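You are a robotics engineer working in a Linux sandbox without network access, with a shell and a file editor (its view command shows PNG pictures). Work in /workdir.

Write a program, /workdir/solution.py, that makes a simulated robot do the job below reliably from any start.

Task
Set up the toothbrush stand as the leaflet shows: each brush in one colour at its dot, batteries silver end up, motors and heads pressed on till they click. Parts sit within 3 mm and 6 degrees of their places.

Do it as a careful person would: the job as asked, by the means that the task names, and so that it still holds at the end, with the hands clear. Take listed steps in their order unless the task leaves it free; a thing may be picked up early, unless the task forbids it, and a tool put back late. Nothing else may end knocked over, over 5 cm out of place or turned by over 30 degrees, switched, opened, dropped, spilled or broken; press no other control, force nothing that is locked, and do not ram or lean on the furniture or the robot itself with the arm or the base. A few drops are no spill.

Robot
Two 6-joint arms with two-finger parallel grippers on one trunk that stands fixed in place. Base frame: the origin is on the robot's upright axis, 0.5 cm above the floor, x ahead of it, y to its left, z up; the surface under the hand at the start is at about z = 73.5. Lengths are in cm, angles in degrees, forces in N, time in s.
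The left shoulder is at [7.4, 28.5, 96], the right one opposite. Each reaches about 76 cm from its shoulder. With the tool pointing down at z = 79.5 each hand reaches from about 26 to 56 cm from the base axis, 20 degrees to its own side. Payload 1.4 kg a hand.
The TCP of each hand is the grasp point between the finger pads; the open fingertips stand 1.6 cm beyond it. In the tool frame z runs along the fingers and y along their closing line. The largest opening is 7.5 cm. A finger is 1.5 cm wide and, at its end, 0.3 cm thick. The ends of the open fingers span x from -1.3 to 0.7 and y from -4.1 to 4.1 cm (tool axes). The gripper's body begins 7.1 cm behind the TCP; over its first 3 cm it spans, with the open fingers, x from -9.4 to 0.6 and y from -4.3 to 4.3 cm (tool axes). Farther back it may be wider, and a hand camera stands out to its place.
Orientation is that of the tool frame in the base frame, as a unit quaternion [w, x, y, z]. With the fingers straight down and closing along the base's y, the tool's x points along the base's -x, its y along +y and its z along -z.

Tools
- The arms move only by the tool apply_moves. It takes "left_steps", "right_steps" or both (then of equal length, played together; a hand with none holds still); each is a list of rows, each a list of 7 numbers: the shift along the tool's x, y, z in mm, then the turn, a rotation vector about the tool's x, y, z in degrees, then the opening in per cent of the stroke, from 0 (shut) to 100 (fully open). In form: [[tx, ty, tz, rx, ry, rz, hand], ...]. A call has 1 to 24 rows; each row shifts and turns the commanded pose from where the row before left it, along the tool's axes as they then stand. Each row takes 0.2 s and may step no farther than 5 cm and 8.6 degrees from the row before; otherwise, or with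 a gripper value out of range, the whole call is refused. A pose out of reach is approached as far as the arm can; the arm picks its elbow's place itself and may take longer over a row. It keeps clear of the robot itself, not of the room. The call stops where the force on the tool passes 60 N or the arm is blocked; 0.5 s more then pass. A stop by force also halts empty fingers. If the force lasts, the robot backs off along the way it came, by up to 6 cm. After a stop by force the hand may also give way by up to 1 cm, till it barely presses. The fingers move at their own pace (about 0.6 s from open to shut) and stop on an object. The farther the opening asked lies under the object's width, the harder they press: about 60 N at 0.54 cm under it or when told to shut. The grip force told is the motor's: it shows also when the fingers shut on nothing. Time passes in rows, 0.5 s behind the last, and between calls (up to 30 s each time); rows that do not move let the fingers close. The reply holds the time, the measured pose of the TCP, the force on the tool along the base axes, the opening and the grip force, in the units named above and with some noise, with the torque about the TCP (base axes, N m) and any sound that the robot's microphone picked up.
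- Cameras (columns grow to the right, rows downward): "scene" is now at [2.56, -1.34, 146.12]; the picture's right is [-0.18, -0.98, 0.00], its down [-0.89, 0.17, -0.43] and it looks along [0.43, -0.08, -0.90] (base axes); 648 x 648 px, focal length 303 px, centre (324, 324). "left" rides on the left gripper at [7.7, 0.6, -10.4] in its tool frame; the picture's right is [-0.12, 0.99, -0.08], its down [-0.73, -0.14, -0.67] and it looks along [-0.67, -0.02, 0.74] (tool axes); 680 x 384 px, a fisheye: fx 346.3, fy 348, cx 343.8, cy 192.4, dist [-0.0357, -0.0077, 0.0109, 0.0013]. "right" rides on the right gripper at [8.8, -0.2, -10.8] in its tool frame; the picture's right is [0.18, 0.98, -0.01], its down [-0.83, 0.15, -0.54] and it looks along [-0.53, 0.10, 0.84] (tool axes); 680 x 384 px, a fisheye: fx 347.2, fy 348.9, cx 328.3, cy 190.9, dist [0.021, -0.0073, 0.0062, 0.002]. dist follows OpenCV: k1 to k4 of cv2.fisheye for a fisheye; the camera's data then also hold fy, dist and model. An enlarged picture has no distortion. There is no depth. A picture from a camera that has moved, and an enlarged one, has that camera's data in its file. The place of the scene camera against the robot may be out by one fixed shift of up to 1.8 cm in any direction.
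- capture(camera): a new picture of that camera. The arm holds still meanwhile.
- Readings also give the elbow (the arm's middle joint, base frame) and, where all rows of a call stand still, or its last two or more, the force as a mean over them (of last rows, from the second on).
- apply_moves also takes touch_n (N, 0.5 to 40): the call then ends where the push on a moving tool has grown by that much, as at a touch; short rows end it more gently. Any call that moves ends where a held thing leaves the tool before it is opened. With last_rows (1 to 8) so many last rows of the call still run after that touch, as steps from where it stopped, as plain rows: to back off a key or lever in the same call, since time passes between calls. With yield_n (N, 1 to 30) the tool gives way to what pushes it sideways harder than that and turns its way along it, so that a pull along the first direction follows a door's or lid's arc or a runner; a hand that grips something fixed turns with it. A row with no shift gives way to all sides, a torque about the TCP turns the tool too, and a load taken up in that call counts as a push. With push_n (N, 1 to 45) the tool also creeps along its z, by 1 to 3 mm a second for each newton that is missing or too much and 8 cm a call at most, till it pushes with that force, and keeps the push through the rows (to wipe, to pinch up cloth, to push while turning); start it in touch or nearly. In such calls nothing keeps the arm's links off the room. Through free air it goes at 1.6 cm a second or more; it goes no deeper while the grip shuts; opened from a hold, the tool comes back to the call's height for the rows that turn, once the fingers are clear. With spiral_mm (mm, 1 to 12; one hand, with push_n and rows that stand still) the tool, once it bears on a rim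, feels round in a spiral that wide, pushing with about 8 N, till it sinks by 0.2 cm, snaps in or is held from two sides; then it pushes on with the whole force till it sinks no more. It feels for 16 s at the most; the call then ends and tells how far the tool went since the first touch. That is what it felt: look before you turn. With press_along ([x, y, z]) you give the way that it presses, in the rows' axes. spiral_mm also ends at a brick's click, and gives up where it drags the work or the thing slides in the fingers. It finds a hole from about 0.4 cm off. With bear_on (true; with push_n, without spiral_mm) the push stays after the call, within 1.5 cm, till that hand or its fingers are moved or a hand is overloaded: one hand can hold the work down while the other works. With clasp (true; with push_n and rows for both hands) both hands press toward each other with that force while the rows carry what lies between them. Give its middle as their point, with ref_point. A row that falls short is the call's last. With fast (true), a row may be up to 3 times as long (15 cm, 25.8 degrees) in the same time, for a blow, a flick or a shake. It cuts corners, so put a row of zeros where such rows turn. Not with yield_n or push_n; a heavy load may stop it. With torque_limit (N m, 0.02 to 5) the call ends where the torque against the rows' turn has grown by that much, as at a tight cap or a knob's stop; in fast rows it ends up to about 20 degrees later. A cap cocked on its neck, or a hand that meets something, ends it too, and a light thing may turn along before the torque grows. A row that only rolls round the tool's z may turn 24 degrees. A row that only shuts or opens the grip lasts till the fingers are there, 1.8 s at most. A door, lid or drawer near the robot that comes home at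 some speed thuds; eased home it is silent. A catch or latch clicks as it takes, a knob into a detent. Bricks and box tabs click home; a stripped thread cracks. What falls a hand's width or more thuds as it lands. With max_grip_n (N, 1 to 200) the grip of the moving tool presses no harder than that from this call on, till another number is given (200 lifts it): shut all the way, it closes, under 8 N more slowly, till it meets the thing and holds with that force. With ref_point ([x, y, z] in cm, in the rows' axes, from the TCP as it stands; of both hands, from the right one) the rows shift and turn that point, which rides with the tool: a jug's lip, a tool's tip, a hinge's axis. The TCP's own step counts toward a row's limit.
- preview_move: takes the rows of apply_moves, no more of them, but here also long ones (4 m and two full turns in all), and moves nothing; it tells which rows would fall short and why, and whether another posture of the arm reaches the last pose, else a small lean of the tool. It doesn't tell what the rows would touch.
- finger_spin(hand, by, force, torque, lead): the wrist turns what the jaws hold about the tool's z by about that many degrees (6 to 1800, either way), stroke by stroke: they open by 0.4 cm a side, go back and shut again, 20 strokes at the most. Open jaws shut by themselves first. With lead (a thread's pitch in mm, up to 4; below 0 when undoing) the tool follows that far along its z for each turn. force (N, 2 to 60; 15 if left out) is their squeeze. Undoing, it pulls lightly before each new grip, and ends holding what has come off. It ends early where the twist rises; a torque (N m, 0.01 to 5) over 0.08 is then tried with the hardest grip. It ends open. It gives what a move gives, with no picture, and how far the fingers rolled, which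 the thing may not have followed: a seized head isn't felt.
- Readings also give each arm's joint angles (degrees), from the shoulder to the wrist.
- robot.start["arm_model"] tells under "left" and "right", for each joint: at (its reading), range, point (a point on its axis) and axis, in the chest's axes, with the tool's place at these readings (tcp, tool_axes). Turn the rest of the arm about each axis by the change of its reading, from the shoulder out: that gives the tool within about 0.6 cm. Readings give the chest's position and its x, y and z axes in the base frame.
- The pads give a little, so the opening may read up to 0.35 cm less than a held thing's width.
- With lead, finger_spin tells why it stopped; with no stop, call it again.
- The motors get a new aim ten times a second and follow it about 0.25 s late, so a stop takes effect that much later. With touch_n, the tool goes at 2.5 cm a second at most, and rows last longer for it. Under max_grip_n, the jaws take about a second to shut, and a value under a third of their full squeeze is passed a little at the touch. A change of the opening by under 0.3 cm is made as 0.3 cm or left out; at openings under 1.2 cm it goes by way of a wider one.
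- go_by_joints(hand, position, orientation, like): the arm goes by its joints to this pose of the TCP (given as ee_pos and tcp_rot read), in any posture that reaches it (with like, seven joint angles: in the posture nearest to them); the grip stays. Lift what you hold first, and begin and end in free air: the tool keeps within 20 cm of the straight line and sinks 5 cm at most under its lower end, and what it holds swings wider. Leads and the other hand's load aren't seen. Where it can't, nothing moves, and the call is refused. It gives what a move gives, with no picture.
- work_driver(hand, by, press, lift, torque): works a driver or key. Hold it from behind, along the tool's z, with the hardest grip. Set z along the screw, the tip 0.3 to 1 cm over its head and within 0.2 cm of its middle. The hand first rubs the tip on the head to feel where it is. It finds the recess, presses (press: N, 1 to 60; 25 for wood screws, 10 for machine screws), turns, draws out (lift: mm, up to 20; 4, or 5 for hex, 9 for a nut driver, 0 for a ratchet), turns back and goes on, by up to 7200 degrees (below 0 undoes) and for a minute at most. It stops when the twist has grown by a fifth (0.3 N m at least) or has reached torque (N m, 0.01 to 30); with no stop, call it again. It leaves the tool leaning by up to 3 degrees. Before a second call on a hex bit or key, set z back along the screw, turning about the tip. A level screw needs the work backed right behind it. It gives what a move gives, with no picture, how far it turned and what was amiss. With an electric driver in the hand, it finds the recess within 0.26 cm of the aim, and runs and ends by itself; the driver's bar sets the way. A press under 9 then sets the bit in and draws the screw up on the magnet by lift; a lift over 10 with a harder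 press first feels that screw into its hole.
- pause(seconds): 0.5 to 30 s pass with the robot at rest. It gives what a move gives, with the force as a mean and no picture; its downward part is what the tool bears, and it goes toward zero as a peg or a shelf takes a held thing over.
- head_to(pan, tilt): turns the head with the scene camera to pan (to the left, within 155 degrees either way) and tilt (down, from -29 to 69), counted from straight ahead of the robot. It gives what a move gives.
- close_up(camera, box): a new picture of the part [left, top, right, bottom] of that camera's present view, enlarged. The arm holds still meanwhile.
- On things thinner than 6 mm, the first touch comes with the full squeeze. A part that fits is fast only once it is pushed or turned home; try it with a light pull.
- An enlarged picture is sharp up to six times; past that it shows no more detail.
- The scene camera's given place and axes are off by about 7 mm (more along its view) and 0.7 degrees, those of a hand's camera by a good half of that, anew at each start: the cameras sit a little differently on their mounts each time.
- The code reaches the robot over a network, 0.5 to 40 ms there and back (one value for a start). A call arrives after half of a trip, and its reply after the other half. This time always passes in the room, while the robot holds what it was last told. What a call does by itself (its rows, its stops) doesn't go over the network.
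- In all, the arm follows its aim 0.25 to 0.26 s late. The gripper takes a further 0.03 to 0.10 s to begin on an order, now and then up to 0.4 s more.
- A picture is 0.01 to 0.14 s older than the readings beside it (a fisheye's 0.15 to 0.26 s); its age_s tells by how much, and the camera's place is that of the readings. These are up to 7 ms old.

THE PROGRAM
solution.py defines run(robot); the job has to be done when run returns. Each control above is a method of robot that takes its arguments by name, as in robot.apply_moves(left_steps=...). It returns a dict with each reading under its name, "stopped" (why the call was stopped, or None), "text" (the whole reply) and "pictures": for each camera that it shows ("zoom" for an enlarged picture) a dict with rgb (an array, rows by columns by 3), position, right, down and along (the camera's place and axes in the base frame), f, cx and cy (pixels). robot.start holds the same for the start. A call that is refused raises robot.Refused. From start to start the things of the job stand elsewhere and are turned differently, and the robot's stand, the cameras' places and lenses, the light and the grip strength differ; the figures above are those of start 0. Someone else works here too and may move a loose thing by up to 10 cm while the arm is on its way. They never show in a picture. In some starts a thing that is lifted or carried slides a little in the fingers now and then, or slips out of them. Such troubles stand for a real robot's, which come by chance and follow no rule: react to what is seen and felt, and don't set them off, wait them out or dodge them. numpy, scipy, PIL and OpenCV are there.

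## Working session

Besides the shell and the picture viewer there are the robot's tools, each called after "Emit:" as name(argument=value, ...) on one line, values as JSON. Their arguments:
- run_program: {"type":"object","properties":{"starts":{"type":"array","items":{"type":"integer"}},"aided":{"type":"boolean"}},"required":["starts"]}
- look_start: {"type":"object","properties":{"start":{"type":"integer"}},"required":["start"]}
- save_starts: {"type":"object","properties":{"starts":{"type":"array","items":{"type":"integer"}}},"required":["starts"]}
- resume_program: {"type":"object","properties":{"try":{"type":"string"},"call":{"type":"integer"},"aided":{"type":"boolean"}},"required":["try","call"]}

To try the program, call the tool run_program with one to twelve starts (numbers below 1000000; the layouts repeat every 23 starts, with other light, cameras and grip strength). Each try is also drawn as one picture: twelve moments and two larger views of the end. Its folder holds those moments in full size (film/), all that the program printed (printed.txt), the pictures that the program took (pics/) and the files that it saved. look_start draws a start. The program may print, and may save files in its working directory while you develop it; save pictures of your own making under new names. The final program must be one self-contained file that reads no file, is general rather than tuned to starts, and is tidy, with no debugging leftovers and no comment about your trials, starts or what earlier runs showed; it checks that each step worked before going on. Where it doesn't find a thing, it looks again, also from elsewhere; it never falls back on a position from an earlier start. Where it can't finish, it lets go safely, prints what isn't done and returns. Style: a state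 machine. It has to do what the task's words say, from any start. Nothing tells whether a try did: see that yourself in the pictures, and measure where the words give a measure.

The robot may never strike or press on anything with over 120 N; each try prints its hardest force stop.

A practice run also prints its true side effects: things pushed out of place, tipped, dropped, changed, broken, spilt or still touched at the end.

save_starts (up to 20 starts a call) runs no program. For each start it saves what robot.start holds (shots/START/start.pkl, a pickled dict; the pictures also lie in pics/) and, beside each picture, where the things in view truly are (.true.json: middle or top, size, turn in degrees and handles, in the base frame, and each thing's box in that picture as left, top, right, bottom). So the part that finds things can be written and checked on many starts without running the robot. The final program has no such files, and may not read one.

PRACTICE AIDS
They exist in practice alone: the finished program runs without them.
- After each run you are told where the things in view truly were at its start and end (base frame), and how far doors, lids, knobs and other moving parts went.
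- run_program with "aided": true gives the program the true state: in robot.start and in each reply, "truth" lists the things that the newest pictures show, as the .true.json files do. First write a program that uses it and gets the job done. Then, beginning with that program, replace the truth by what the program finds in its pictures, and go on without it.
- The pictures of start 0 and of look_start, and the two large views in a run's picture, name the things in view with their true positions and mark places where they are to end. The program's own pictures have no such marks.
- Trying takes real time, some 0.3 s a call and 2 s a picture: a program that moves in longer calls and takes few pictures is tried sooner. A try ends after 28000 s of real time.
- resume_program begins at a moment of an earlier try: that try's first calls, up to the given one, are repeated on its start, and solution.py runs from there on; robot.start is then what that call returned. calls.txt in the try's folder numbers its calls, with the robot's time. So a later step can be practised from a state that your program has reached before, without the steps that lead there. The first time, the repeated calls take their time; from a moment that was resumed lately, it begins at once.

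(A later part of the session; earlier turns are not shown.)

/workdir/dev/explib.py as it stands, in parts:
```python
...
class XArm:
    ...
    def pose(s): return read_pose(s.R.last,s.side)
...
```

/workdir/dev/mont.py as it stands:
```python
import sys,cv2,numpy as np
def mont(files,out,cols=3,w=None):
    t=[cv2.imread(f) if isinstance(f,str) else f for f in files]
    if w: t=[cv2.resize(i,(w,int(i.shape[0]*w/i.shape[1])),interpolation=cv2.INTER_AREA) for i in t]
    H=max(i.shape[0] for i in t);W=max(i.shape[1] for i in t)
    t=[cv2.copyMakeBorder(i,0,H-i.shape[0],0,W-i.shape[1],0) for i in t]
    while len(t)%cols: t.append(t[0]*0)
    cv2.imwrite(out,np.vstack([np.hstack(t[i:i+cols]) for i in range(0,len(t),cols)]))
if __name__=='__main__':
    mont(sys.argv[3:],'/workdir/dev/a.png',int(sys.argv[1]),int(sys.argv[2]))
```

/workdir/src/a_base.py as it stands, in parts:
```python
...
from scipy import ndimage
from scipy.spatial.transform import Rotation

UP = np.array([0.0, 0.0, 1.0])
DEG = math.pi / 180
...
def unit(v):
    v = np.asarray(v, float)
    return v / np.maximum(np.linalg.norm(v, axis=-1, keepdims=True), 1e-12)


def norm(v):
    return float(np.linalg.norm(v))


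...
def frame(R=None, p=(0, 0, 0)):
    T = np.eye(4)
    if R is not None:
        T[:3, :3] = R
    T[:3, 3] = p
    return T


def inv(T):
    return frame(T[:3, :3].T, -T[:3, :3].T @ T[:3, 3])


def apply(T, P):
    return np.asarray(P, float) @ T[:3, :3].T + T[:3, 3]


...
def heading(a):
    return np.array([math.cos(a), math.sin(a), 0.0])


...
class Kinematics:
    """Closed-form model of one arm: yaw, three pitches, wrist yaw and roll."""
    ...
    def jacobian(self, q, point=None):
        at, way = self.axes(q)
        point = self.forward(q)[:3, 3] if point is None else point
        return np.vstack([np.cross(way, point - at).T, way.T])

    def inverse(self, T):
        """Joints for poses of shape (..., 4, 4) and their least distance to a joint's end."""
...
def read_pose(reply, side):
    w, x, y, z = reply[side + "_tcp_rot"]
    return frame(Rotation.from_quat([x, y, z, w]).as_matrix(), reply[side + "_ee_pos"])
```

Emit:
run_program(starts=[6], aided=true)

```text
start 6: the program ran to its end; ended at 247 s after 222 calls; force stops 0; side effects: none; picture: runs/007_start6/film.png
truly, at the start (base frame, cm): toothbrush stand middle [44.9, 0.6, 75.6], turned -89.0 degrees; blue brush handle middle [46.1, 38.4, 77.2], turned -179.0 degrees; battery middle [56.5, -9.5, 76.0], turned 152.0 degrees; red brush handle middle [31.0, 11.6, 77.2], turned 131.0 degrees; battery middle [33.7, -37.1, 76.0], turned 107.0 degrees; green brush handle middle [46.6, 18.9, 77.2], turned -134.0 degrees; battery middle [61.2, -15.6, 76.0], turned -111.0 degrees; yellow rinsing beaker middle [55.6, -0.2, 77.9], turned -4.0 degrees; teal toothpaste tube middle [45.0, -37.4, 79.4], turned -35.0 degrees; blue brush motor middle [60.2, 25.5, 74.8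], turned -174.0 degrees; blue brush head middle [54.8, -29.5, 77.5], turned -99.0 degrees; red brush motor middle [45.0, 29.5, 74.8], turned -150.0 degrees; red brush head middle [54.5, -26.1, 77.5], turned -99.0 degrees; green brush motor middle [60.7, 37.0, 74.8], turned -102.0 degrees; green brush head middle [55.8, -32.2, 77.5], turned -95.0 degrees; spares holder middle [53.7, -29.8, 74.6], turned -84.0 degrees
truly, at the end (base frame, cm): toothbrush stand middle [44.9, 0.6, 75.6], turned -89.0 degrees; blue brush handle middle [46.1, 38.4, 77.2], turned -179.0 degrees; battery middle [56.5, -9.5, 76.0], turned 152.0 degrees; red brush handle middle [31.0, 11.6, 77.2], turned 131.0 degrees; battery middle [33.7, -37.1, 76.0], turned 107.0 degrees; green brush handle middle [46.6, 18.9, 77.2], turned -134.0 degrees; battery middle [61.2, -15.6, 76.0], turned -111.0 degrees; yellow rinsing beaker middle [55.6, -0.2, 77.9], turned -4.0 degrees; teal toothpaste tube middle [45.0, -37.4, 79.4], turned -35.0 degrees; blue brush motor middle [60.2, 25.5, 74.8], turned -174.0 degrees; blue brush head middle [54.8, -29.5, 77.5], turned -99.0 degrees; red brush motor middle [45.0, 29.5, 74.8], turned -150.0 degrees; red brush head middle [54.5, -26.1, 77.5], turned -99.0 degrees; green brush motor middle [60.7, 37.0, 74.8], turned -102.0 degrees; green brush head middle [55.8, -32.2, 77.5], turned -95.0 degrees; spares holder middle [53.7, -29.8, 74.6], turned -84.0 degrees
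truly, parts that move: bathroom door lever turns from 0 (shut) to 40 (open) degrees: -0 at the start, -0 to -0 on the way, -0 at the end
a number from 0 to 384
refused 357 137 170 -32 is not a number from 0 to 384
refused 321 138 170 -31 is not a number from 0 to 384
refused 304 155 170 -14 is not a number from 0 to 384
refused 291 81 170 -88 is not a number from 0 to 384
refused 336 150 170 -19 is not a number from 0 to 384
refused 343 138 170 -31 is not a number from 0 to 384
refused 345 133 170 -36 is not a number from 0 to 384
refused 302 68 170 -101 is not a number from 0 to 384
refused 366 145 170 -24 is not a number from 0 to 384
refused 330 106 170 -63 is not a number from 0 to 384
refused 316 145 170 -24 is not a number from 0 to 384
refused 364 86 170 -83 is not a number from 0 to 384
refused 335 113 170 -56 is not a number from 0 to 384
refused 388 119 170 -50 is not a number from 0 to 384
refused 331 129 170 -40 is not a number from 0 to 384
refused 292 150 170 -19 is not a number from 0 to 384
refused 327 126 170 -43 is not a number from 0 to 384
refused 337 106 170 -63 is not a number from 0 to 384
refused 363 88 170 -81 is not a number from 0 to 384
refused 329 116 170 -53 is not a number from 0 to 384
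refused 382 140 170 -29 is not a number from 0 to 384
refused 352 130 170 -39 is not a number from 0 to 384
refused 350 152 170 -17 is not a number from 0 to 384
refused 338 126 170 -43 is not a number from 0 to 384
refused 315 120 170 -49 is not a number from 0 to 384
refused 344 142 170 -27 is not a number from 0 to 384
refused 349 120 170 -49 is not a number from 0 to 384
refused 380 88 170 -81 is not a number from 0 to 384
refused 373 118 170 -51 is not a number from 0 to 384
refused 351 150 170 -19 is not a number from 0 to 384
refused 357 163 170 -6 is not a number from 0 to 384
refused 324 93 170 -76 is not a number from 0 to 384
refused 373 168 170 -1 is not a number from 0 to 384
refused 380 67 170 -102 is not a number from 0 to 384
refused 296 144 170 -25 is not a number from 0 to 384
refused 338 151 170 -18 is not a number from 0 to 384
refused 385 112 170 -57 is not a number from 0 to 384
refused 398 144 170 -25 is not a number from 0 to 384
refused 320 110 170 -59 is not a number from 0 to 384
refused 319 114 170 -55 is not a number from 0 to 384
refused 345 155 170 -14 is not a number from 0 to 384
refused 385 137 170 -32 is not a number from 0 to 384
refused 386 144 170 -25 is not a number from 0 to 384
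refused 280 122 170 -47 is not a number from 0 to 384
refused 335 112 170 -57 is not a number from 0 to 384
refused 297 158 170 -11 is not a number from 0 to 384
```

```bash
cd /workdir; cat > dev/an2.py <<'E'
exec(open('/workdir/src/a_base.py').read())
import pickle
np.set_printoptions(precision=2,suppress=True,linewidth=200)
L=pickle.load(open('/workdir/runs/007_start6/log.pkl','rb'))
st=L[0]['r']
K={h:Kinematics(st['arm_model'][h],np.array(st['chest position'])) for h in('left','right')}
E={'left':[],'right':[]}
for e in L:
    if 'aim' in e:
        h=e['side'];k=K[h];T=read_pose(e['r'],h);q=k.inverse(T)[0];c=k.inverse(e['aim'])[0]
        tau=k.jacobian(q).T@np.r_[np.array(e['r'][h+'_mean force'])/100,e['r'][h+'_wrist_torque']]
        E[h].append(np.r_[(c-q)/DEG,tau])
        if e.get('what')=='band': print(q/DEG,(c-q)/DEG,tau)
for h in E:
    A=np.array(E[h]); print(h,A.mean(0),A.std(0),A.min(0),A.max(0),sep='\n')
    print([ (np.polyfit(A[:,j+6],A[:,j],1),round(np.corrcoef(A[:,j],A[:,j+6])[0,1],2)) for j in range(6)])
print([e['n'] for e in L if e['name']=='close_up'])
E
python3 dev/an2.py; ls runs/007_start6/pics | grep png | head -30 | tr '\n' ' '; head -12 runs/007_start6/calls.txt
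```

```text
[-18.95  22.11  94.54  50.3   -3.76 -18.87] [ 0.7  -0.99  0.23 -0.25 -0.74  1.2 ] [-0.33 -0.44 -1.65 -1.23  0.24 -0.19]
[-18.7   22.15  94.46  50.37  -3.82 -18.73] [ 0.65 -0.83  0.11 -0.11 -0.48  1.26] [-0.26 -0.45 -1.7  -1.27  0.21 -0.18]
[-18.3   22.16  94.49  50.42  -3.71 -18.46] [ 0.45 -0.64 -0.12  0.04 -0.39  1.2 ] [-0.23  0.06 -0.52 -0.51  0.15 -0.15]
[-18.33  22.18  94.45  50.45  -3.78 -18.13] [ 0.68 -0.46 -0.29  0.2  -0.11  1.07] [-0.38  0.08 -0.29 -0.33  0.18 -0.12]
[-17.89  22.17  94.49  50.41  -3.71 -17.93] [ 0.44 -0.25 -0.52  0.45  0.01  1.07] [-0.35  0.24  0.06 -0.09  0.15 -0.07]
[-17.8   22.2   94.43  50.43  -3.69 -17.85] [ 0.55 -0.08 -0.67  0.62  0.19  1.18] [-0.42 -0.01 -0.28 -0.27  0.14 -0.1 ]
[-17.72  22.14  94.52  50.41  -3.74 -17.41] [ 0.67  0.18 -0.96  0.85  0.45  0.95] [-0.26  0.26  0.34  0.11  0.09 -0.06]
[-17.36  22.23  94.4   50.51  -3.56 -17.42] [ 0.51  0.29 -1.04  0.94  0.46  1.16] [-0.37  0.39  0.64  0.3   0.11 -0.1 ]
[-17.38  22.22  94.42  50.51  -3.56 -17.44] [ 0.33  0.1  -0.86  0.75  0.27  0.98] [-0.18  0.44  0.82  0.44  0.05 -0.05]
[-17.5   22.15  94.51  50.41  -3.72 -17.42] [ 0.25 -0.03 -0.75  0.65  0.22  0.76] [-0.03  0.38  0.55  0.23 -0.   -0.02]
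[-17.52  22.15  94.55  50.38  -3.72 -17.44] [ 0.07 -0.23 -0.58  0.47  0.03  0.58] [-0.02 -0.1  -0.47 -0.36  0.01 -0.06]
[-17.58  22.15  94.52  50.41  -3.74 -17.5 ] [-0.07 -0.43 -0.36  0.25 -0.16  0.44] [-0.09  0.13 -0.29 -0.32  0.01 -0.04]
[-17.71  22.16  94.48  50.44  -3.75 -17.52] [-0.14 -0.64 -0.12  0.01 -0.34  0.25] [ 0.08  0.06 -0.38 -0.4  -0.06 -0.02]
[-17.76  22.07  94.57  50.34  -3.79 -17.44] [-0.29 -0.75 -0.01 -0.08 -0.51 -0.02] [ 0.18 -0.46 -1.5  -1.05 -0.05 -0.01]
[-17.76  22.07  94.57  50.34  -3.79 -17.44] [-0.49 -0.95  0.19 -0.28 -0.71 -0.22] [ 0.26 -0.24 -1.29 -1.03 -0.06 -0.02]
[-18.04  22.08  94.77  50.24  -3.8  -17.61] [-0.41 -1.16  0.19 -0.38 -0.9  -0.26] [ 0.35 -0.34 -1.75 -1.37 -0.11  0.  ]
[-18.16  22.07  94.79  50.24  -3.82 -17.61] [-0.49 -1.35  0.37 -0.58 -1.08 -0.45] [ 0.28 -0.43 -1.73 -1.3  -0.09  0.06]
[-18.16  22.07  94.79  50.24  -3.82 -17.61] [-0.69 -1.55  0.57 -0.78 -1.28 -0.65] [ 0.17 -0.34 -1.63 -1.24 -0.01  0.03]
[-18.29  21.76  95.11  49.81  -4.01 -17.94] [-0.76 -1.44  0.45 -0.56 -1.29 -0.52] [ 0.28 -0.42 -1.84 -1.39 -0.1   0.02]
[-18.56  21.75  95.07  49.92  -4.18 -18.18] [-0.69 -1.63  0.69 -0.86 -1.32 -0.48] [ 0.38 -0.22 -1.42 -1.18 -0.16  0.05]
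[-19.02  21.38  95.39  49.49  -4.95 -18.66] [-0.43 -1.46  0.58 -0.64 -0.75 -0.21] [ 0.33 -0.41 -1.85 -1.39 -0.09 -0.02]
[-19.06  21.26  95.46  49.39  -4.89 -18.7 ] [-0.59 -1.54  0.7  -0.74 -1.01 -0.37] [ 0.12 -0.47 -1.81 -1.33 -0.   -0.01]
[-19.18  20.77  95.94  49.09  -5.05 -18.89] [-0.67 -1.25  0.42 -0.63 -1.05 -0.37] [ 0.2  -0.37 -1.8  -1.4  -0.08  0.01]
[-19.34  20.82  95.82  49.17  -5.09 -19.05] [-0.71 -1.5   0.74 -0.91 -1.21 -0.41] [ 0.37 -0.34 -1.64 -1.25 -0.11  0.  ]
[-19.35  20.77  96.02  48.92  -5.13 -19.05] [-0.5  -1.25  0.35 -0.46 -0.97 -0.21] [ 0.17 -0.45 -1.84 -1.38 -0.02 -0.01]
[-19.33  20.78  96.    48.92  -5.12 -19.04] [-0.32 -1.06  0.16 -0.26 -0.78 -0.03] [ 0.17 -0.19 -1.31 -1.04 -0.02 -0.  ]
[-19.31  20.86  95.95  48.99  -5.08 -19.02] [-0.15 -0.94  0.02 -0.14 -0.62  0.16] [ 0.07  0.13 -0.51 -0.53  0.02  0.01]
[-19.27  20.87  95.94  48.99  -5.07 -18.99] [ 0.02 -0.75 -0.18  0.06 -0.43  0.32] [-0.01  0.05 -0.62 -0.59  0.01 -0.05]
[-19.26  20.87  95.98  48.95  -5.07 -18.97] [ 0.21 -0.55 -0.42  0.31 -0.23  0.51] [ 0.03  0.36  0.28 -0.02  0.01  0.04]
[-19.    20.87  95.94  48.98  -5.03 -18.95] [ 0.15 -0.35 -0.58  0.48 -0.07  0.69] [-0.12  0.52  0.61  0.22  0.05 -0.04]
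[-18.98  20.88  95.92  48.98  -5.03 -18.93] [ 0.33 -0.16 -0.76  0.67  0.13  0.87] [-0.19  0.42  0.37  0.05  0.07 -0.05]
[-18.94  20.85  96.    49.05  -4.96 -18.79] [ 0.49  0.07 -1.04  0.81  0.26  0.93] [-0.18  0.59  0.98  0.47  0.11 -0.08]
[-18.64  20.86  95.94  49.45  -4.92 -18.74] [ 0.39  0.26 -1.17  0.61  0.42  1.08] [-0.31  0.81  1.63  0.94  0.12 -0.03]
[-18.61  20.9   95.62  49.71  -4.9  -18.6 ] [ 0.56  0.41 -1.06  0.55  0.6   1.14] [-0.28  0.82  1.57  0.9   0.11 -0.05]
[-18.48  20.91  95.62  49.7   -4.87 -18.47] [ 0.63  0.61 -1.25  0.76  0.77  1.21] [-0.37  0.55  1.13  0.68  0.14 -0.09]
[-18.    20.93  95.58  49.74  -4.23 -17.95] [ 0.35  0.79 -1.42  0.91  0.34  0.89] [-0.33  0.57  1.18  0.7   0.13 -0.05]
left
[ 0.06 -0.58 -0.17 -0.01 -0.16  0.36  0.01 -0.06 -0.63 -0.57  0.02 -0.05]
[0.44 1.07 0.87 0.68 0.72 0.72 0.38 0.59 1.44 1.14 0.11 0.16]
[-0.76 -2.23 -2.88 -1.06 -1.32 -0.83 -1.12 -1.11 -2.52 -2.38 -0.34 -0.39]
[0.7  2.31 2.   1.45 1.18 1.35 1.26 1.28 2.49 2.07 0.25 0.43]
[(array([-0.53,  0.06]), np.float64(-0.46)), (array([ 1.42, -0.49]), np.float64(0.78)), (array([-0.45, -0.45]), np.float64(-0.74)), (array([0.46, 0.25]), np.float64(0.77)), (array([ 0.01, -0.16]), np.float64(0.0)), (array([-1.22,  0.3 ]), np.float64(-0.27))]
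right
[ 0.02 -0.62  0.02 -0.06  0.03  0.03  0.    0.   -0.37 -0.33  0.02  0.02]
[0.37 1.51 1.29 0.95 0.77 0.9  0.51 0.95 1.99 1.73 0.12 0.27]
[-0.59 -2.53 -3.04 -1.76 -0.98 -1.24 -1.07 -1.03 -2.53 -2.38 -0.26 -0.43]
[0.74 2.44 2.15 1.77 1.05 1.31 1.38 1.62 2.6  2.35 0.36 0.45]
[(array([-0.36,  0.02]), np.float64(-0.5)), (array([ 1.36, -0.63]), np.float64(0.85)), (array([-0.49, -0.16]), np.float64(-0.75)), (array([0.39, 0.07]), np.float64(0.7)), (array([-2.35,  0.08]), np.float64(-0.36)), (array([-0.15,  0.03]), np.float64(-0.04))]
[1, 119, 150]
000_left.png 000_right.png 000_scene.png 001_zoom.png 003_left.png 006_left.png 008_left.png 011_left.png 013_left.png 016_left.png 018_left.png 021_left.png 023_left.png 026_left.png 028_left.png 031_left.png 033_left.png 036_left.png 038_left.png 041_left.png 043_left.png 047_left.png 049_left.png 052_left.png 054_left.png 057_left.png 059_left.png 062_left.png 064_left.png 066_left.png 1 0.1 s close_up
2 3.8 s apply_moves
3 3.9 s capture
4 7.4 s apply_moves
5 7.5 s capture
6 9.8 s apply_moves
7 9.9 s capture
8 13.1 s apply_moves
9 13.1 s capture
10 17.3 s apply_moves
11 17.3 s capture
12 21.7 s apply_moves
```

```bash
cd /workdir/runs/007_start6/pics; python3 /workdir/dev/mont.py 2 680 001_zoom.png 119_zoom.png 003_left.png 118_right.png; python3 -c "
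import cv2
a=cv2.imread('/workdir/dev/a.png'); cv2.imwrite('/workdir/dev/a.png',a[:1064])"
```

```text
[ WARN:0@0.026] global loadsave.cpp:275 findDecoder imread_('119_zoom.png'): can't open/read file: check file path/integrity
[ WARN:0@0.065] global loadsave.cpp:275 findDecoder imread_('118_right.png'): can't open/read file: check file path/integrity
Traceback (most recent call last):
  File "/workdir/dev/mont.py", line 10, in <module>
    mont(sys.argv[3:],'/workdir/dev/a.png',int(sys.argv[1]),int(sys.argv[2]))
    ~~~~^^^^^^^^^^^^^^^^^^^^^^^^^^^^^^^^^^^^^^^^^^^^^^^^^^^^^^^^^^^^^^^^^^^^^
  File "/workdir/dev/mont.py", line 4, in mont
    if w: t=[cv2.resize(i,(w,int(i.shape[0]*w/i.shape[1])),interpolation=cv2.INTER_AREA) for i in t]
                                 ^^^^^^^
AttributeError: 'NoneType' object has no attribute 'shape'
```

View /workdir/dev/a.png

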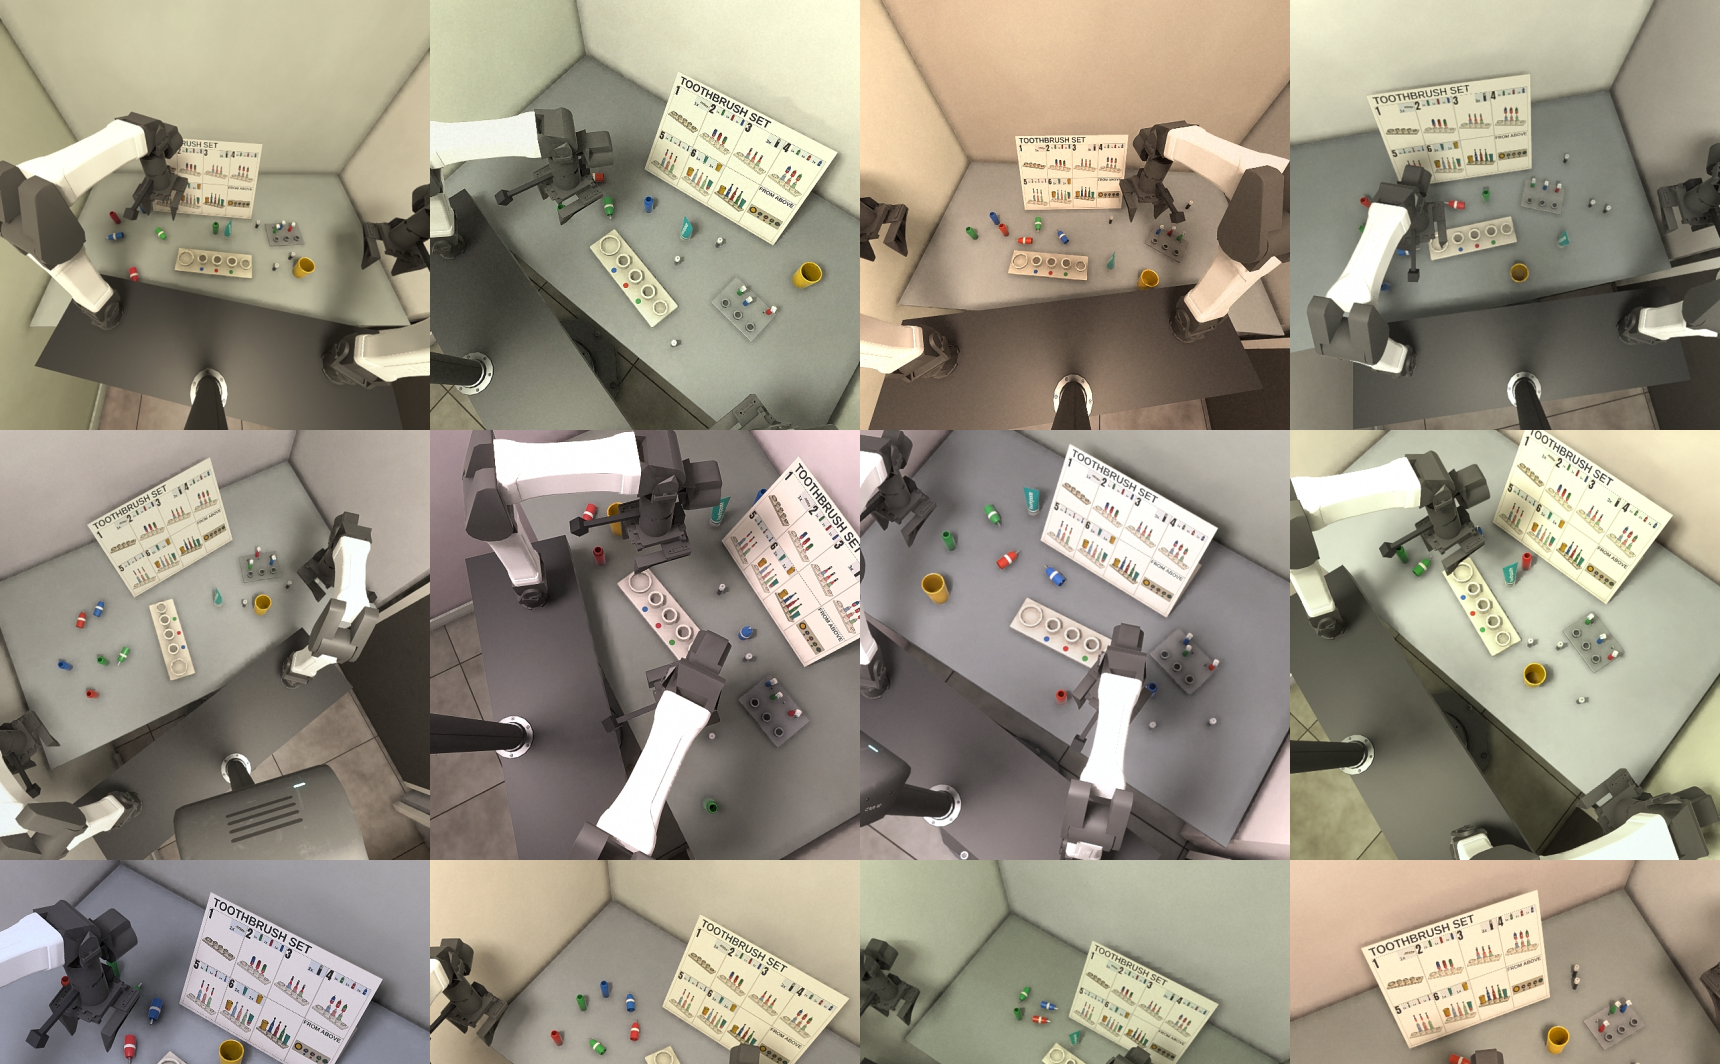

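```bash
cd /workdir/runs/007_start6/pics; ls *zoom.png; rm /workdir/dev/a.png; python3 /workdir/dev/mont.py 2 680 001_zoom.png $(ls *zoom.png | sed -n 2p) 003_left.png $(ls *right.png | sed -n 4p) && python3 -c "
import cv2
a=cv2.imread('/workdir/dev/a.png'); cv2.imwrite('/workdir/dev/a.png',a[:1064])"
```

```text
001_zoom.png
143_zoom.png
177_zoom.png
```

View /workdir/dev/a.png

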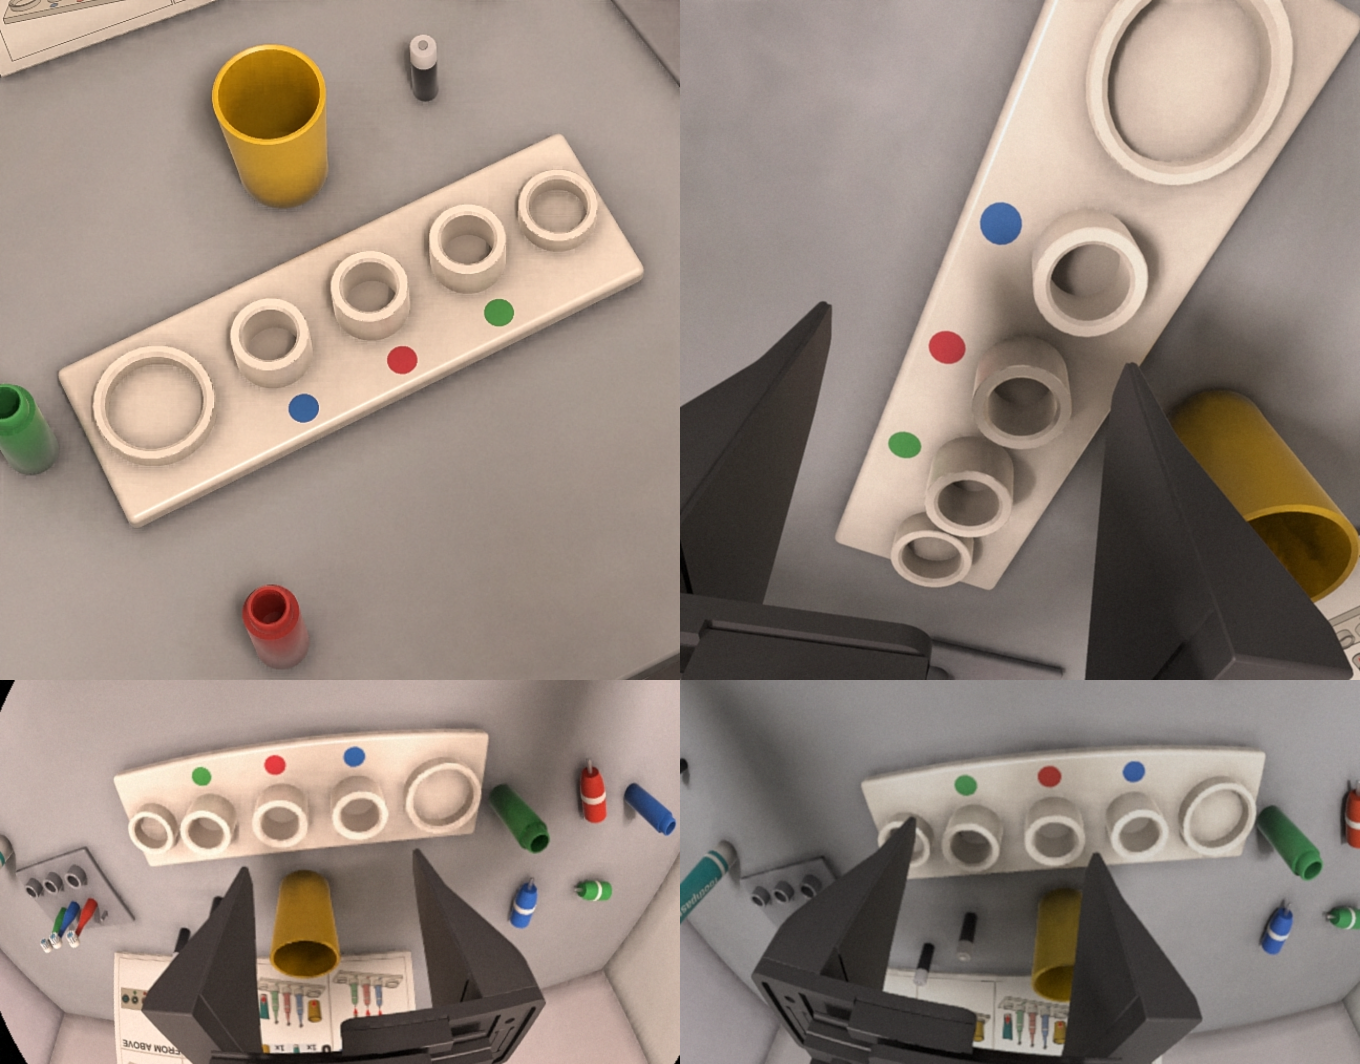

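```bash
cd /workdir
cat > src/b_vision.py <<'E'


# ------------------------------------------------------------------ shapes

PAINT = {"table": (140, 140, 140), "red": (190, 40, 38), "green": (48, 135, 52), "blue": (42, 90, 180),
         "yellow": (205, 155, 28), "teal": (32, 145, 135), "white": (225, 225, 220),
         "silver": (185, 185, 185), "black": (42, 42, 42), "robot": (62, 62, 62), "grey": (125, 125, 128),
         "steel": (140, 140, 140)}
PAINT_ID = {name: i for i, name in enumerate(PAINT)}
DARK = 12.0
PAINT_LOG = np.log(np.array(list(PAINT.values())) + DARK)
PAINT_LIGHT = PAINT_LOG.mean(1)
PAINT_HUE = PAINT_LOG - PAINT_LIGHT[:, None]


class Lathe:
    """A surface of revolution. The profile runs (radius, height, paint) with the material on its left."""

    def __init__(self, profile, at=None):
        self.at = np.eye(4) if at is None else at
        self.back = inv(self.at)
        self.pts = np.array([p[:2] for p in profile], float)
        self.paint = np.array([PAINT_ID[p[2]] for p in profile[:-1]])
        run = np.diff(self.pts, axis=0)
        self.length = np.linalg.norm(run, axis=1)
        self.run = run / self.length[:, None]
        self.normal = np.stack([self.run[:, 1], -self.run[:, 0]], 1)
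        low, high = self.pts[:, 1].min(), self.pts[:, 1].max()
        self.middle = apply(self.at, [0, 0, (low + high) / 2])
        self.reach = math.hypot(self.pts[:, 0].max(), (high - low) / 2)

    def edges(self, eye, step):
        """Points and tangents on the lines that an eye would see as edges, hidden or not."""
        e = apply(self.back, eye)
        rho, toward = math.hypot(e[0], e[1]), math.atan2(e[1], e[0])
        points, tangents = [np.zeros((0, 3))], [np.zeros((0, 3))]
        last = len(self.paint) - 1
        for i, (r, h) in enumerate(self.pts):
            if r < 1e-3:
                continue
            count = max(8, 4 * round(math.pi * r / step / 2))
            phi = toward + (np.arange(count) + 0.5) * 2 * math.pi / count
            a, b = max(i - 1, 0), min(i, last)
            fa, fb = (n[0] * (rho * np.cos(phi - toward) - r) + n[1] * (e[2] - h) > 0
                      for n in self.normal[[a, b]])
            sharp = a == b or self.paint[a] != self.paint[b] or self.normal[a] @ self.normal[b] < 0.6
            phi = phi[(fa | fb) if sharp else (fa != fb)]
            points.append(np.stack([r * np.cos(phi), r * np.sin(phi), h + 0 * phi], 1))
            tangents.append(np.stack([-np.sin(phi), np.cos(phi), 0 * phi], 1))
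        for (r, h), n, run, length in zip(self.pts, self.normal, self.run, self.length):
            count = round(length / step)
            if abs(n[0]) * rho < 1e-3 or count == 0:
                continue
            c = (r - n[1] * (e[2] - h) / n[0]) / rho
            if abs(c) < 0.98 and n[0] > 0:
                t = (np.arange(count)[:, None] + 0.5) * length / count
                for phi in (toward + math.acos(c), toward - math.acos(c)):
                    way = run[0] * heading(phi) + run[1] * UP
                    points.append(r * heading(phi) + h * UP + t * way)
                    tangents.append(np.tile(way, (count, 1)))
        return apply(self.at, np.vstack(points)), np.vstack(tangents) @ self.at[:3, :3].T

    def cast(self, eye, rays):
        """Distance, paint and surface normal where each ray first meets the surface."""
        e, d = apply(self.back, eye), rays @ self.at[:3, :3]
        nr, nh = self.normal.T
        r0, h0 = self.pts[:-1].T
        k = nr * r0 + nh * (h0 - e[2])
        dd, ed, dz = (d[:, :2] ** 2).sum(1)[:, None], (d[:, :2] @ e[:2])[:, None], d[:, 2:]
        ee = e[:2] @ e[:2]
        a = nr * nr * dd - (nh * dz) ** 2
        b = nr * nr * ed + k * nh * dz
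        disc = b * b - a * (nr * nr * ee - k * k)
        root = np.sqrt(np.maximum(disc, 0))
        a = np.where(np.abs(a) < 1e-12, 1e-12, a)
        best = np.full(a.shape, np.inf)
        for t in ((-b - root) / a, (-b + root) / a):
            dr = np.sqrt(np.maximum(ee + t * (2 * ed + t * dd), 0)) - r0
            dh = e[2] + t * dz - h0
            along = dr * self.run[:, 0] + dh * self.run[:, 1]
            ok = (t > 0) & (along >= 0) & (along <= self.length) & (np.abs(dr * nr + dh * nh) < 1e-4)
            best = np.where(ok & (t < best), t, best)
        which = best.argmin(1)
        t = best[np.arange(len(d)), which]
        out = unit(e[:2] + np.where(np.isfinite(t), t, 0)[:, None] * d[:, :2])
        return t, self.paint[which], np.c_[out * nr[which, None], nh[which]] @ self.at[:3, :3].T


class Hull:
    """A convex solid of one paint."""

    def __init__(self, points, paint, creases=False):
        self.pts = np.array(points, float)
        hull = ConvexHull(self.pts)
        self.planes, self.paint = hull.equations, PAINT_ID[paint]
        pairs = [(f, g, *np.delete(hull.simplices[f], k)) for f in range(len(self.planes))
                 for k, g in enumerate(hull.neighbors[f]) if f < g]
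        self.pairs = np.array(pairs)
        bend = (self.planes[self.pairs[:, 0], :3] * self.planes[self.pairs[:, 1], :3]).sum(1)
        self.sharp = (bend < 0.6) & creases
        self.middle = (self.pts.min(0) + self.pts.max(0)) / 2
        self.reach = np.linalg.norm(self.pts - self.middle, axis=1).max()

    def edges(self, eye, step):
        front = self.planes[:, :3] @ eye + self.planes[:, 3] > 0
        fa, fb = front[self.pairs[:, 0]], front[self.pairs[:, 1]]
        points, tangents = [np.zeros((0, 3))], [np.zeros((0, 3))]
        for i, j in self.pairs[(fa != fb) | (fa & self.sharp), 2:]:
            run = self.pts[j] - self.pts[i]
            count = round(norm(run) / step + 0.2)
            points.append(self.pts[i] + (np.arange(count)[:, None] + 0.5) / max(count, 1) * run)
            tangents.append(np.tile(unit(run), (count, 1)))
        return np.vstack(points), np.vstack(tangents)

    def cast(self, eye, rays):
        slope = rays @ self.planes[:, :3].T
        slope = np.where(np.abs(slope) < 1e-12, 1e-12, slope)
        t = -(self.planes[:, :3] @ eye + self.planes[:, 3]) / slope
        enter = np.where(slope < 0, t, -np.inf)
        which = enter.argmax(1)
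        near, far = enter.max(1), np.where(slope > 0, t, np.inf).min(1)
        return (np.where((near < far) & (near > 0), near, np.inf), np.full(len(rays), self.paint),
                self.planes[which, :3])


class Body:
    """Shapes at a pose, at some scale."""

    def __init__(self, shapes, pose, scale=1.0):
        self.shapes, self.pose, self.scale = shapes, pose, scale

    def point(self, local):
        return apply(self.pose, np.asarray(local, float) * self.scale)

    def local(self, P):
        return apply(inv(self.pose), P) / self.scale

    def edges(self, eye, step):
        found = [s.edges(self.local(eye), step / self.scale) for s in self.shapes]
        return self.point(np.vstack([f[0] for f in found])), np.vstack([f[1] for f in found]) @ self.pose[:3, :3].T


def cast(bodies, eye, rays):
    """For each ray: distance, paint, upward part of the normal and index of the body that it meets."""
    depth = np.full(len(rays), np.inf)
    paint, level, owner = np.zeros(len(rays), int), np.ones(len(rays)), np.full(len(rays), -1)
    for k, body in enumerate(bodies):
        e, d = body.local(eye), rays @ body.pose[:3, :3]
        for shape in body.shapes:
            m = shape.middle - e
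            near = np.flatnonzero(m @ m - np.maximum(d @ m, 0) ** 2 < shape.reach ** 2)
            if len(near):
                t, p, n = shape.cast(e, d[near])
                first = t * body.scale < depth[near]
                i = near[first]
                depth[i], paint[i], owner[i] = t[first] * body.scale, p[first], k
                level[i] = n[first] @ body.pose[2, :3]
    return depth, paint, level, owner


# ---------------------------------------------------------------- pictures

def camera_pose(picture):
    u, _, vt = np.linalg.svd(np.array([picture["right"], picture["down"], picture["along"]]).T)
    return frame(u @ vt, picture["position"])


class View:
    """A picture with its lens and the best known pose of its camera."""

    def __init__(self, picture, pose=None):
        self.rgb = picture["rgb"]
        self.size = np.array(self.rgb.shape[1::-1])
        self.f = np.array([picture["f"], picture.get("fy", picture["f"])], float)
        self.centre = np.array([picture["cx"], picture["cy"]]) - 0.5
        self.dist = picture.get("dist") if picture.get("model") == "fisheye" else None
        self.pose = camera_pose(picture) if pose is None else pose
        self.levels = {}

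    @property
    def eye(self):
        return self.pose[:3, 3]

    def bent(self, theta):
        k, t = self.dist, theta * theta
        return theta * (1 + t * (k[0] + t * (k[1] + t * (k[2] + t * k[3]))))

    def project(self, P):
        c = (np.asarray(P, float) - self.eye) @ self.pose[:3, :3]
        if self.dist is None:
            return c[..., :2] / np.maximum(c[..., 2:], 1e-3) * self.f + self.centre
        r = np.maximum(np.linalg.norm(c[..., :2], axis=-1, keepdims=True), 1e-9)
        return c[..., :2] / r * self.bent(np.arctan2(r, c[..., 2:])) * self.f + self.centre

    def rays(self, uv):
        m = (np.asarray(uv, float) - self.centre) / self.f
        if self.dist is None:
            return unit(np.concatenate([m, np.ones_like(m[..., :1])], -1)) @ self.pose[:3, :3].T
        r = np.maximum(np.linalg.norm(m, axis=-1, keepdims=True), 1e-9)
        table = np.linspace(0, 1.4, 400)
        theta = np.interp(r, self.bent(table), table)
        return np.concatenate([m / r * np.sin(theta), np.cos(theta)], -1) @ self.pose[:3, :3].T

    def on_level(self, uv, z):
        d = self.rays(uv)
        return self.eye + d * (z - self.eye[2]) / np.minimum(d[..., 2:], -1e-3)

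    def inside(self, uv, margin=0):
        return ((uv >= margin) & (uv <= self.size - 1 - margin)).all(-1)

    def pixel_size(self, P):
        """The length that one pixel covers at the point P."""
        side = unit(np.cross(P - self.eye, self.pose[:3, 1]))
        return 0.01 / max(norm(self.project(P + 0.01 * side) - self.project(P)), 1e-6)

    def level(self, k):
        """The smoothed picture at 1/k of its size."""
        if k not in self.levels:
            image = self.rgb.astype(np.float32)
            if k > 1:
                h, w = image.shape[0] // k, image.shape[1] // k
                image = cv2.resize(image[:h * k, :w * k], (w, h), interpolation=cv2.INTER_AREA)
            self.levels[k] = cv2.GaussianBlur(image, (0, 0), 0.8 if k == 1 else 0.6)
        return self.levels[k]

    def sample(self, uv, k=1):
        at = ((uv + 0.5) / k - 0.5).astype(np.float32)
        flat = at.reshape(len(at), -1, 2)
        got = cv2.remap(self.level(k), flat, None, cv2.INTER_LINEAR, borderMode=cv2.BORDER_REPLICATE)
        return got.reshape(*uv.shape[:-1], 3)


class Outline:
    """The edges of one body that a view should show, each with the step in colour expected across it."""

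    def __init__(self, view, body, others=(), spacing=6.0, side=1.5, clear=5.0):
        self.view, self.body = view, body
        pixel = view.pixel_size(body.point(body.shapes[0].middle))
        P, T = body.edges(view.eye, spacing * pixel)
        index = np.flatnonzero(view.inside(view.project(P), 3))
        P, T = P[index], T[index]
        uv = view.project(P)
        t = unit(view.project(P + 0.01 * T) - uv)
        n = np.stack([-t[:, 1], t[:, 0]], 1)
        steps = np.array([side, -side, clear, -clear])[:, None, None]
        rays = np.vstack([unit(P - view.eye), view.rays(uv + steps * n).reshape(-1, 3)])
        depth, paint, level, owner = (a.reshape(5, -1) for a in cast([body, *others], view.eye, rays))
        away = np.linalg.norm(P - view.eye, axis=1)
        seen = (depth[0] > away - 0.06) & ~((owner[1:] > 0) & (depth[1:] < away - 0.15)).any(0)
        seen &= (owner[1:3] == 0).any(0)
        hue = PAINT_HUE[paint[1]] - PAINT_HUE[paint[2]]
        shade = PAINT_LIGHT[paint] + 0.3 * np.maximum(level, 0)
        light = shade[1] - shade[2] + 0.1 * np.clip(np.minimum(depth[2], 1e3) - np.minimum(depth[1], 1e3), -1, 1)
        size = np.linalg.norm(hue, axis=1)
        tinted = size > 0.3
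        seen &= tinted | (np.abs(light) > 0.04) | (paint[1] != paint[2])
        probe = np.where(tinted[:, None], hue / np.maximum(size, 0.3)[:, None] ** 2, np.sign(light)[:, None] / 3)
        self.index, self.P, self.normal = index[seen], P[seen], n[seen]
        self.tinted, self.probe = tinted[seen], probe[seen].astype(np.float32)
        self.either = np.where(tinted | (np.abs(light) > 0.5), 0.0, np.where(paint[1] == paint[2], 0.25, 0.7))[seen]
        self.knee = np.where(tinted, 0.3, np.clip(0.2 * np.abs(light), 0.04, 0.2))[seen]
        self.paints = paint[1:3, seen].T

    def strength(self, step):
        """How much steps in log colour, of shape (edges, n, 3), look like the expected ones: 0 to 1."""
        g = np.einsum("ijk,ik->ij", step, self.probe)
        g = np.maximum(g, -self.either[:, None] * g) / self.knee[:, None]
        return g * g / (1 + g * g), g

    def scores(self, uv, k):
        """The mean strength for each of many placements; uv has the shape (edges, placements, 2)."""
        across = 1.2 * k * self.normal[:, None]
        step = np.log((self.view.sample(uv + across, k) + DARK) / (self.view.sample(uv - across, k) + DARK))
        return (self.strength(step)[0] * self.view.inside(uv)).mean(0)

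    def match(self, k, reach):
        """The offset along each normal to the best edge within reach pixels, and its strength."""
        count = math.ceil(reach / k * 2) + 4
        offsets = np.arange(-count, count + 1) * k / 2
        line = self.view.project(self.P)[:, None] + offsets[:, None] * self.normal[:, None]
        along = self.normal[:, None, ::-1] * [1.5 * k, -1.5 * k]
        rgb = sum(self.view.sample(line + s * along, k) for s in (-1, 0, 1)) / 3
        power, g = self.strength(np.log((rgb[:, 4:] + DARK) / (rgb[:, :-4] + DARK)))
        offsets = offsets[2:-2]
        peak = np.zeros_like(g, bool)
        peak[:, 1:-1] = (g[:, 1:-1] >= g[:, :-2]) & (g[:, 1:-1] > g[:, 2:])
        merit = peak * np.sqrt(power * g) * np.exp(-(offsets / reach) ** 2)
        rows, best = np.arange(len(g)), merit.argmax(1)
        step = rgb[:, 4:] - rgb[:, :-4]
        slope = np.einsum("ijk,ik->ij", step, step[rows, best])
        top = np.where(np.abs(np.arange(len(offsets)) - best[:, None]) <= 2, slope, -1).argmax(1)
        top = np.clip(top, 1, len(offsets) - 2)
        a, b, c = slope[rows, top - 1], slope[rows, top], slope[rows, top + 1]
        fine = np.clip((c - a) / np.maximum(2 * (2 * b - a - c), 1e-6), -1, 1)
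        return offsets[top] + fine * k / 2, power[rows, best] * peak[rows, best]

    def gradient(self):
        """Pixels along each normal for a shift of the edge's point."""
        base = self.view.project(self.P)
        return np.stack([((self.view.project(self.P + 0.01 * e) - base) * self.normal).sum(1) / 0.01
                         for e in np.eye(3)], 1)
E
sed -i 's/^from scipy.spatial.transform import Rotation/from scipy.spatial import ConvexHull\nfrom scipy.spatial.transform import Rotation/' src/a_base.py
cat > dev/common.py <<'E'
import pickle,json,glob,sys,time,os
for _f in ('a_base','b_vision'): exec(open(f'/workdir/src/{_f}.py').read())
np.set_printoptions(precision=2,suppress=True,linewidth=200)
sys.path.insert(0,'/workdir/dev')
from mont import mont
def loadpic(f):
    p=json.load(open(f[:-4]+'.json')); p['rgb']=cv2.imread(f)[:,:,::-1].copy(); return p
E
cat > dev/t1.py <<'E'
exec(open('/workdir/dev/common.py').read())
v=View(loadpic('/workdir/runs/007_start6/pics/001_zoom.png'))
k=648/680
def W(u,z): return v.on_level(np.array(u)*k,73.45+z*1.03)
c=np.array([W(u,1.2) for u in[(57,370),(558,132),(646,266),(136,522)]])
o=c.mean(0); x=unit(c[1]-c[0]+c[2]-c[3]); y=np.cross(UP,x)
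L=lambda P:np.array([(P-o)@x,(P-o)@y])/1.03
print(o,x,[L(p) for p in c])
for u,z in [((154,402),2.4),((269,335),4.2),((369,287),4.2),((467,240),4.2),((557,204),2.8),((303,408),1.2),((402,360),1.2),((499,312),1.2)]: print(L(W(u,z)))
px=v.pixel_size(W((369,287),4.2))*k/1.03; print(px*np.array([77,57,120,100,79,63,30])/2)
E
python3 dev/t1.py
```

```text
[46.2  -0.86 74.69] [ 0.01 -1.    0.  ] [array([-15.11,   4.79]), array([14.93,  4.66]), array([15.15, -4.66]), array([-14.97,  -4.79])]
[-11.42   0.24]
[-4.73  0.03]
[1.02 0.  ]
[ 6.76 -0.03]
[12.31  0.16]
[-4.68 -3.25]
[ 1.12 -3.3 ]
[ 6.92 -3.29]
[1.99 1.47 3.1  2.59 2.04 1.63 0.78]
```

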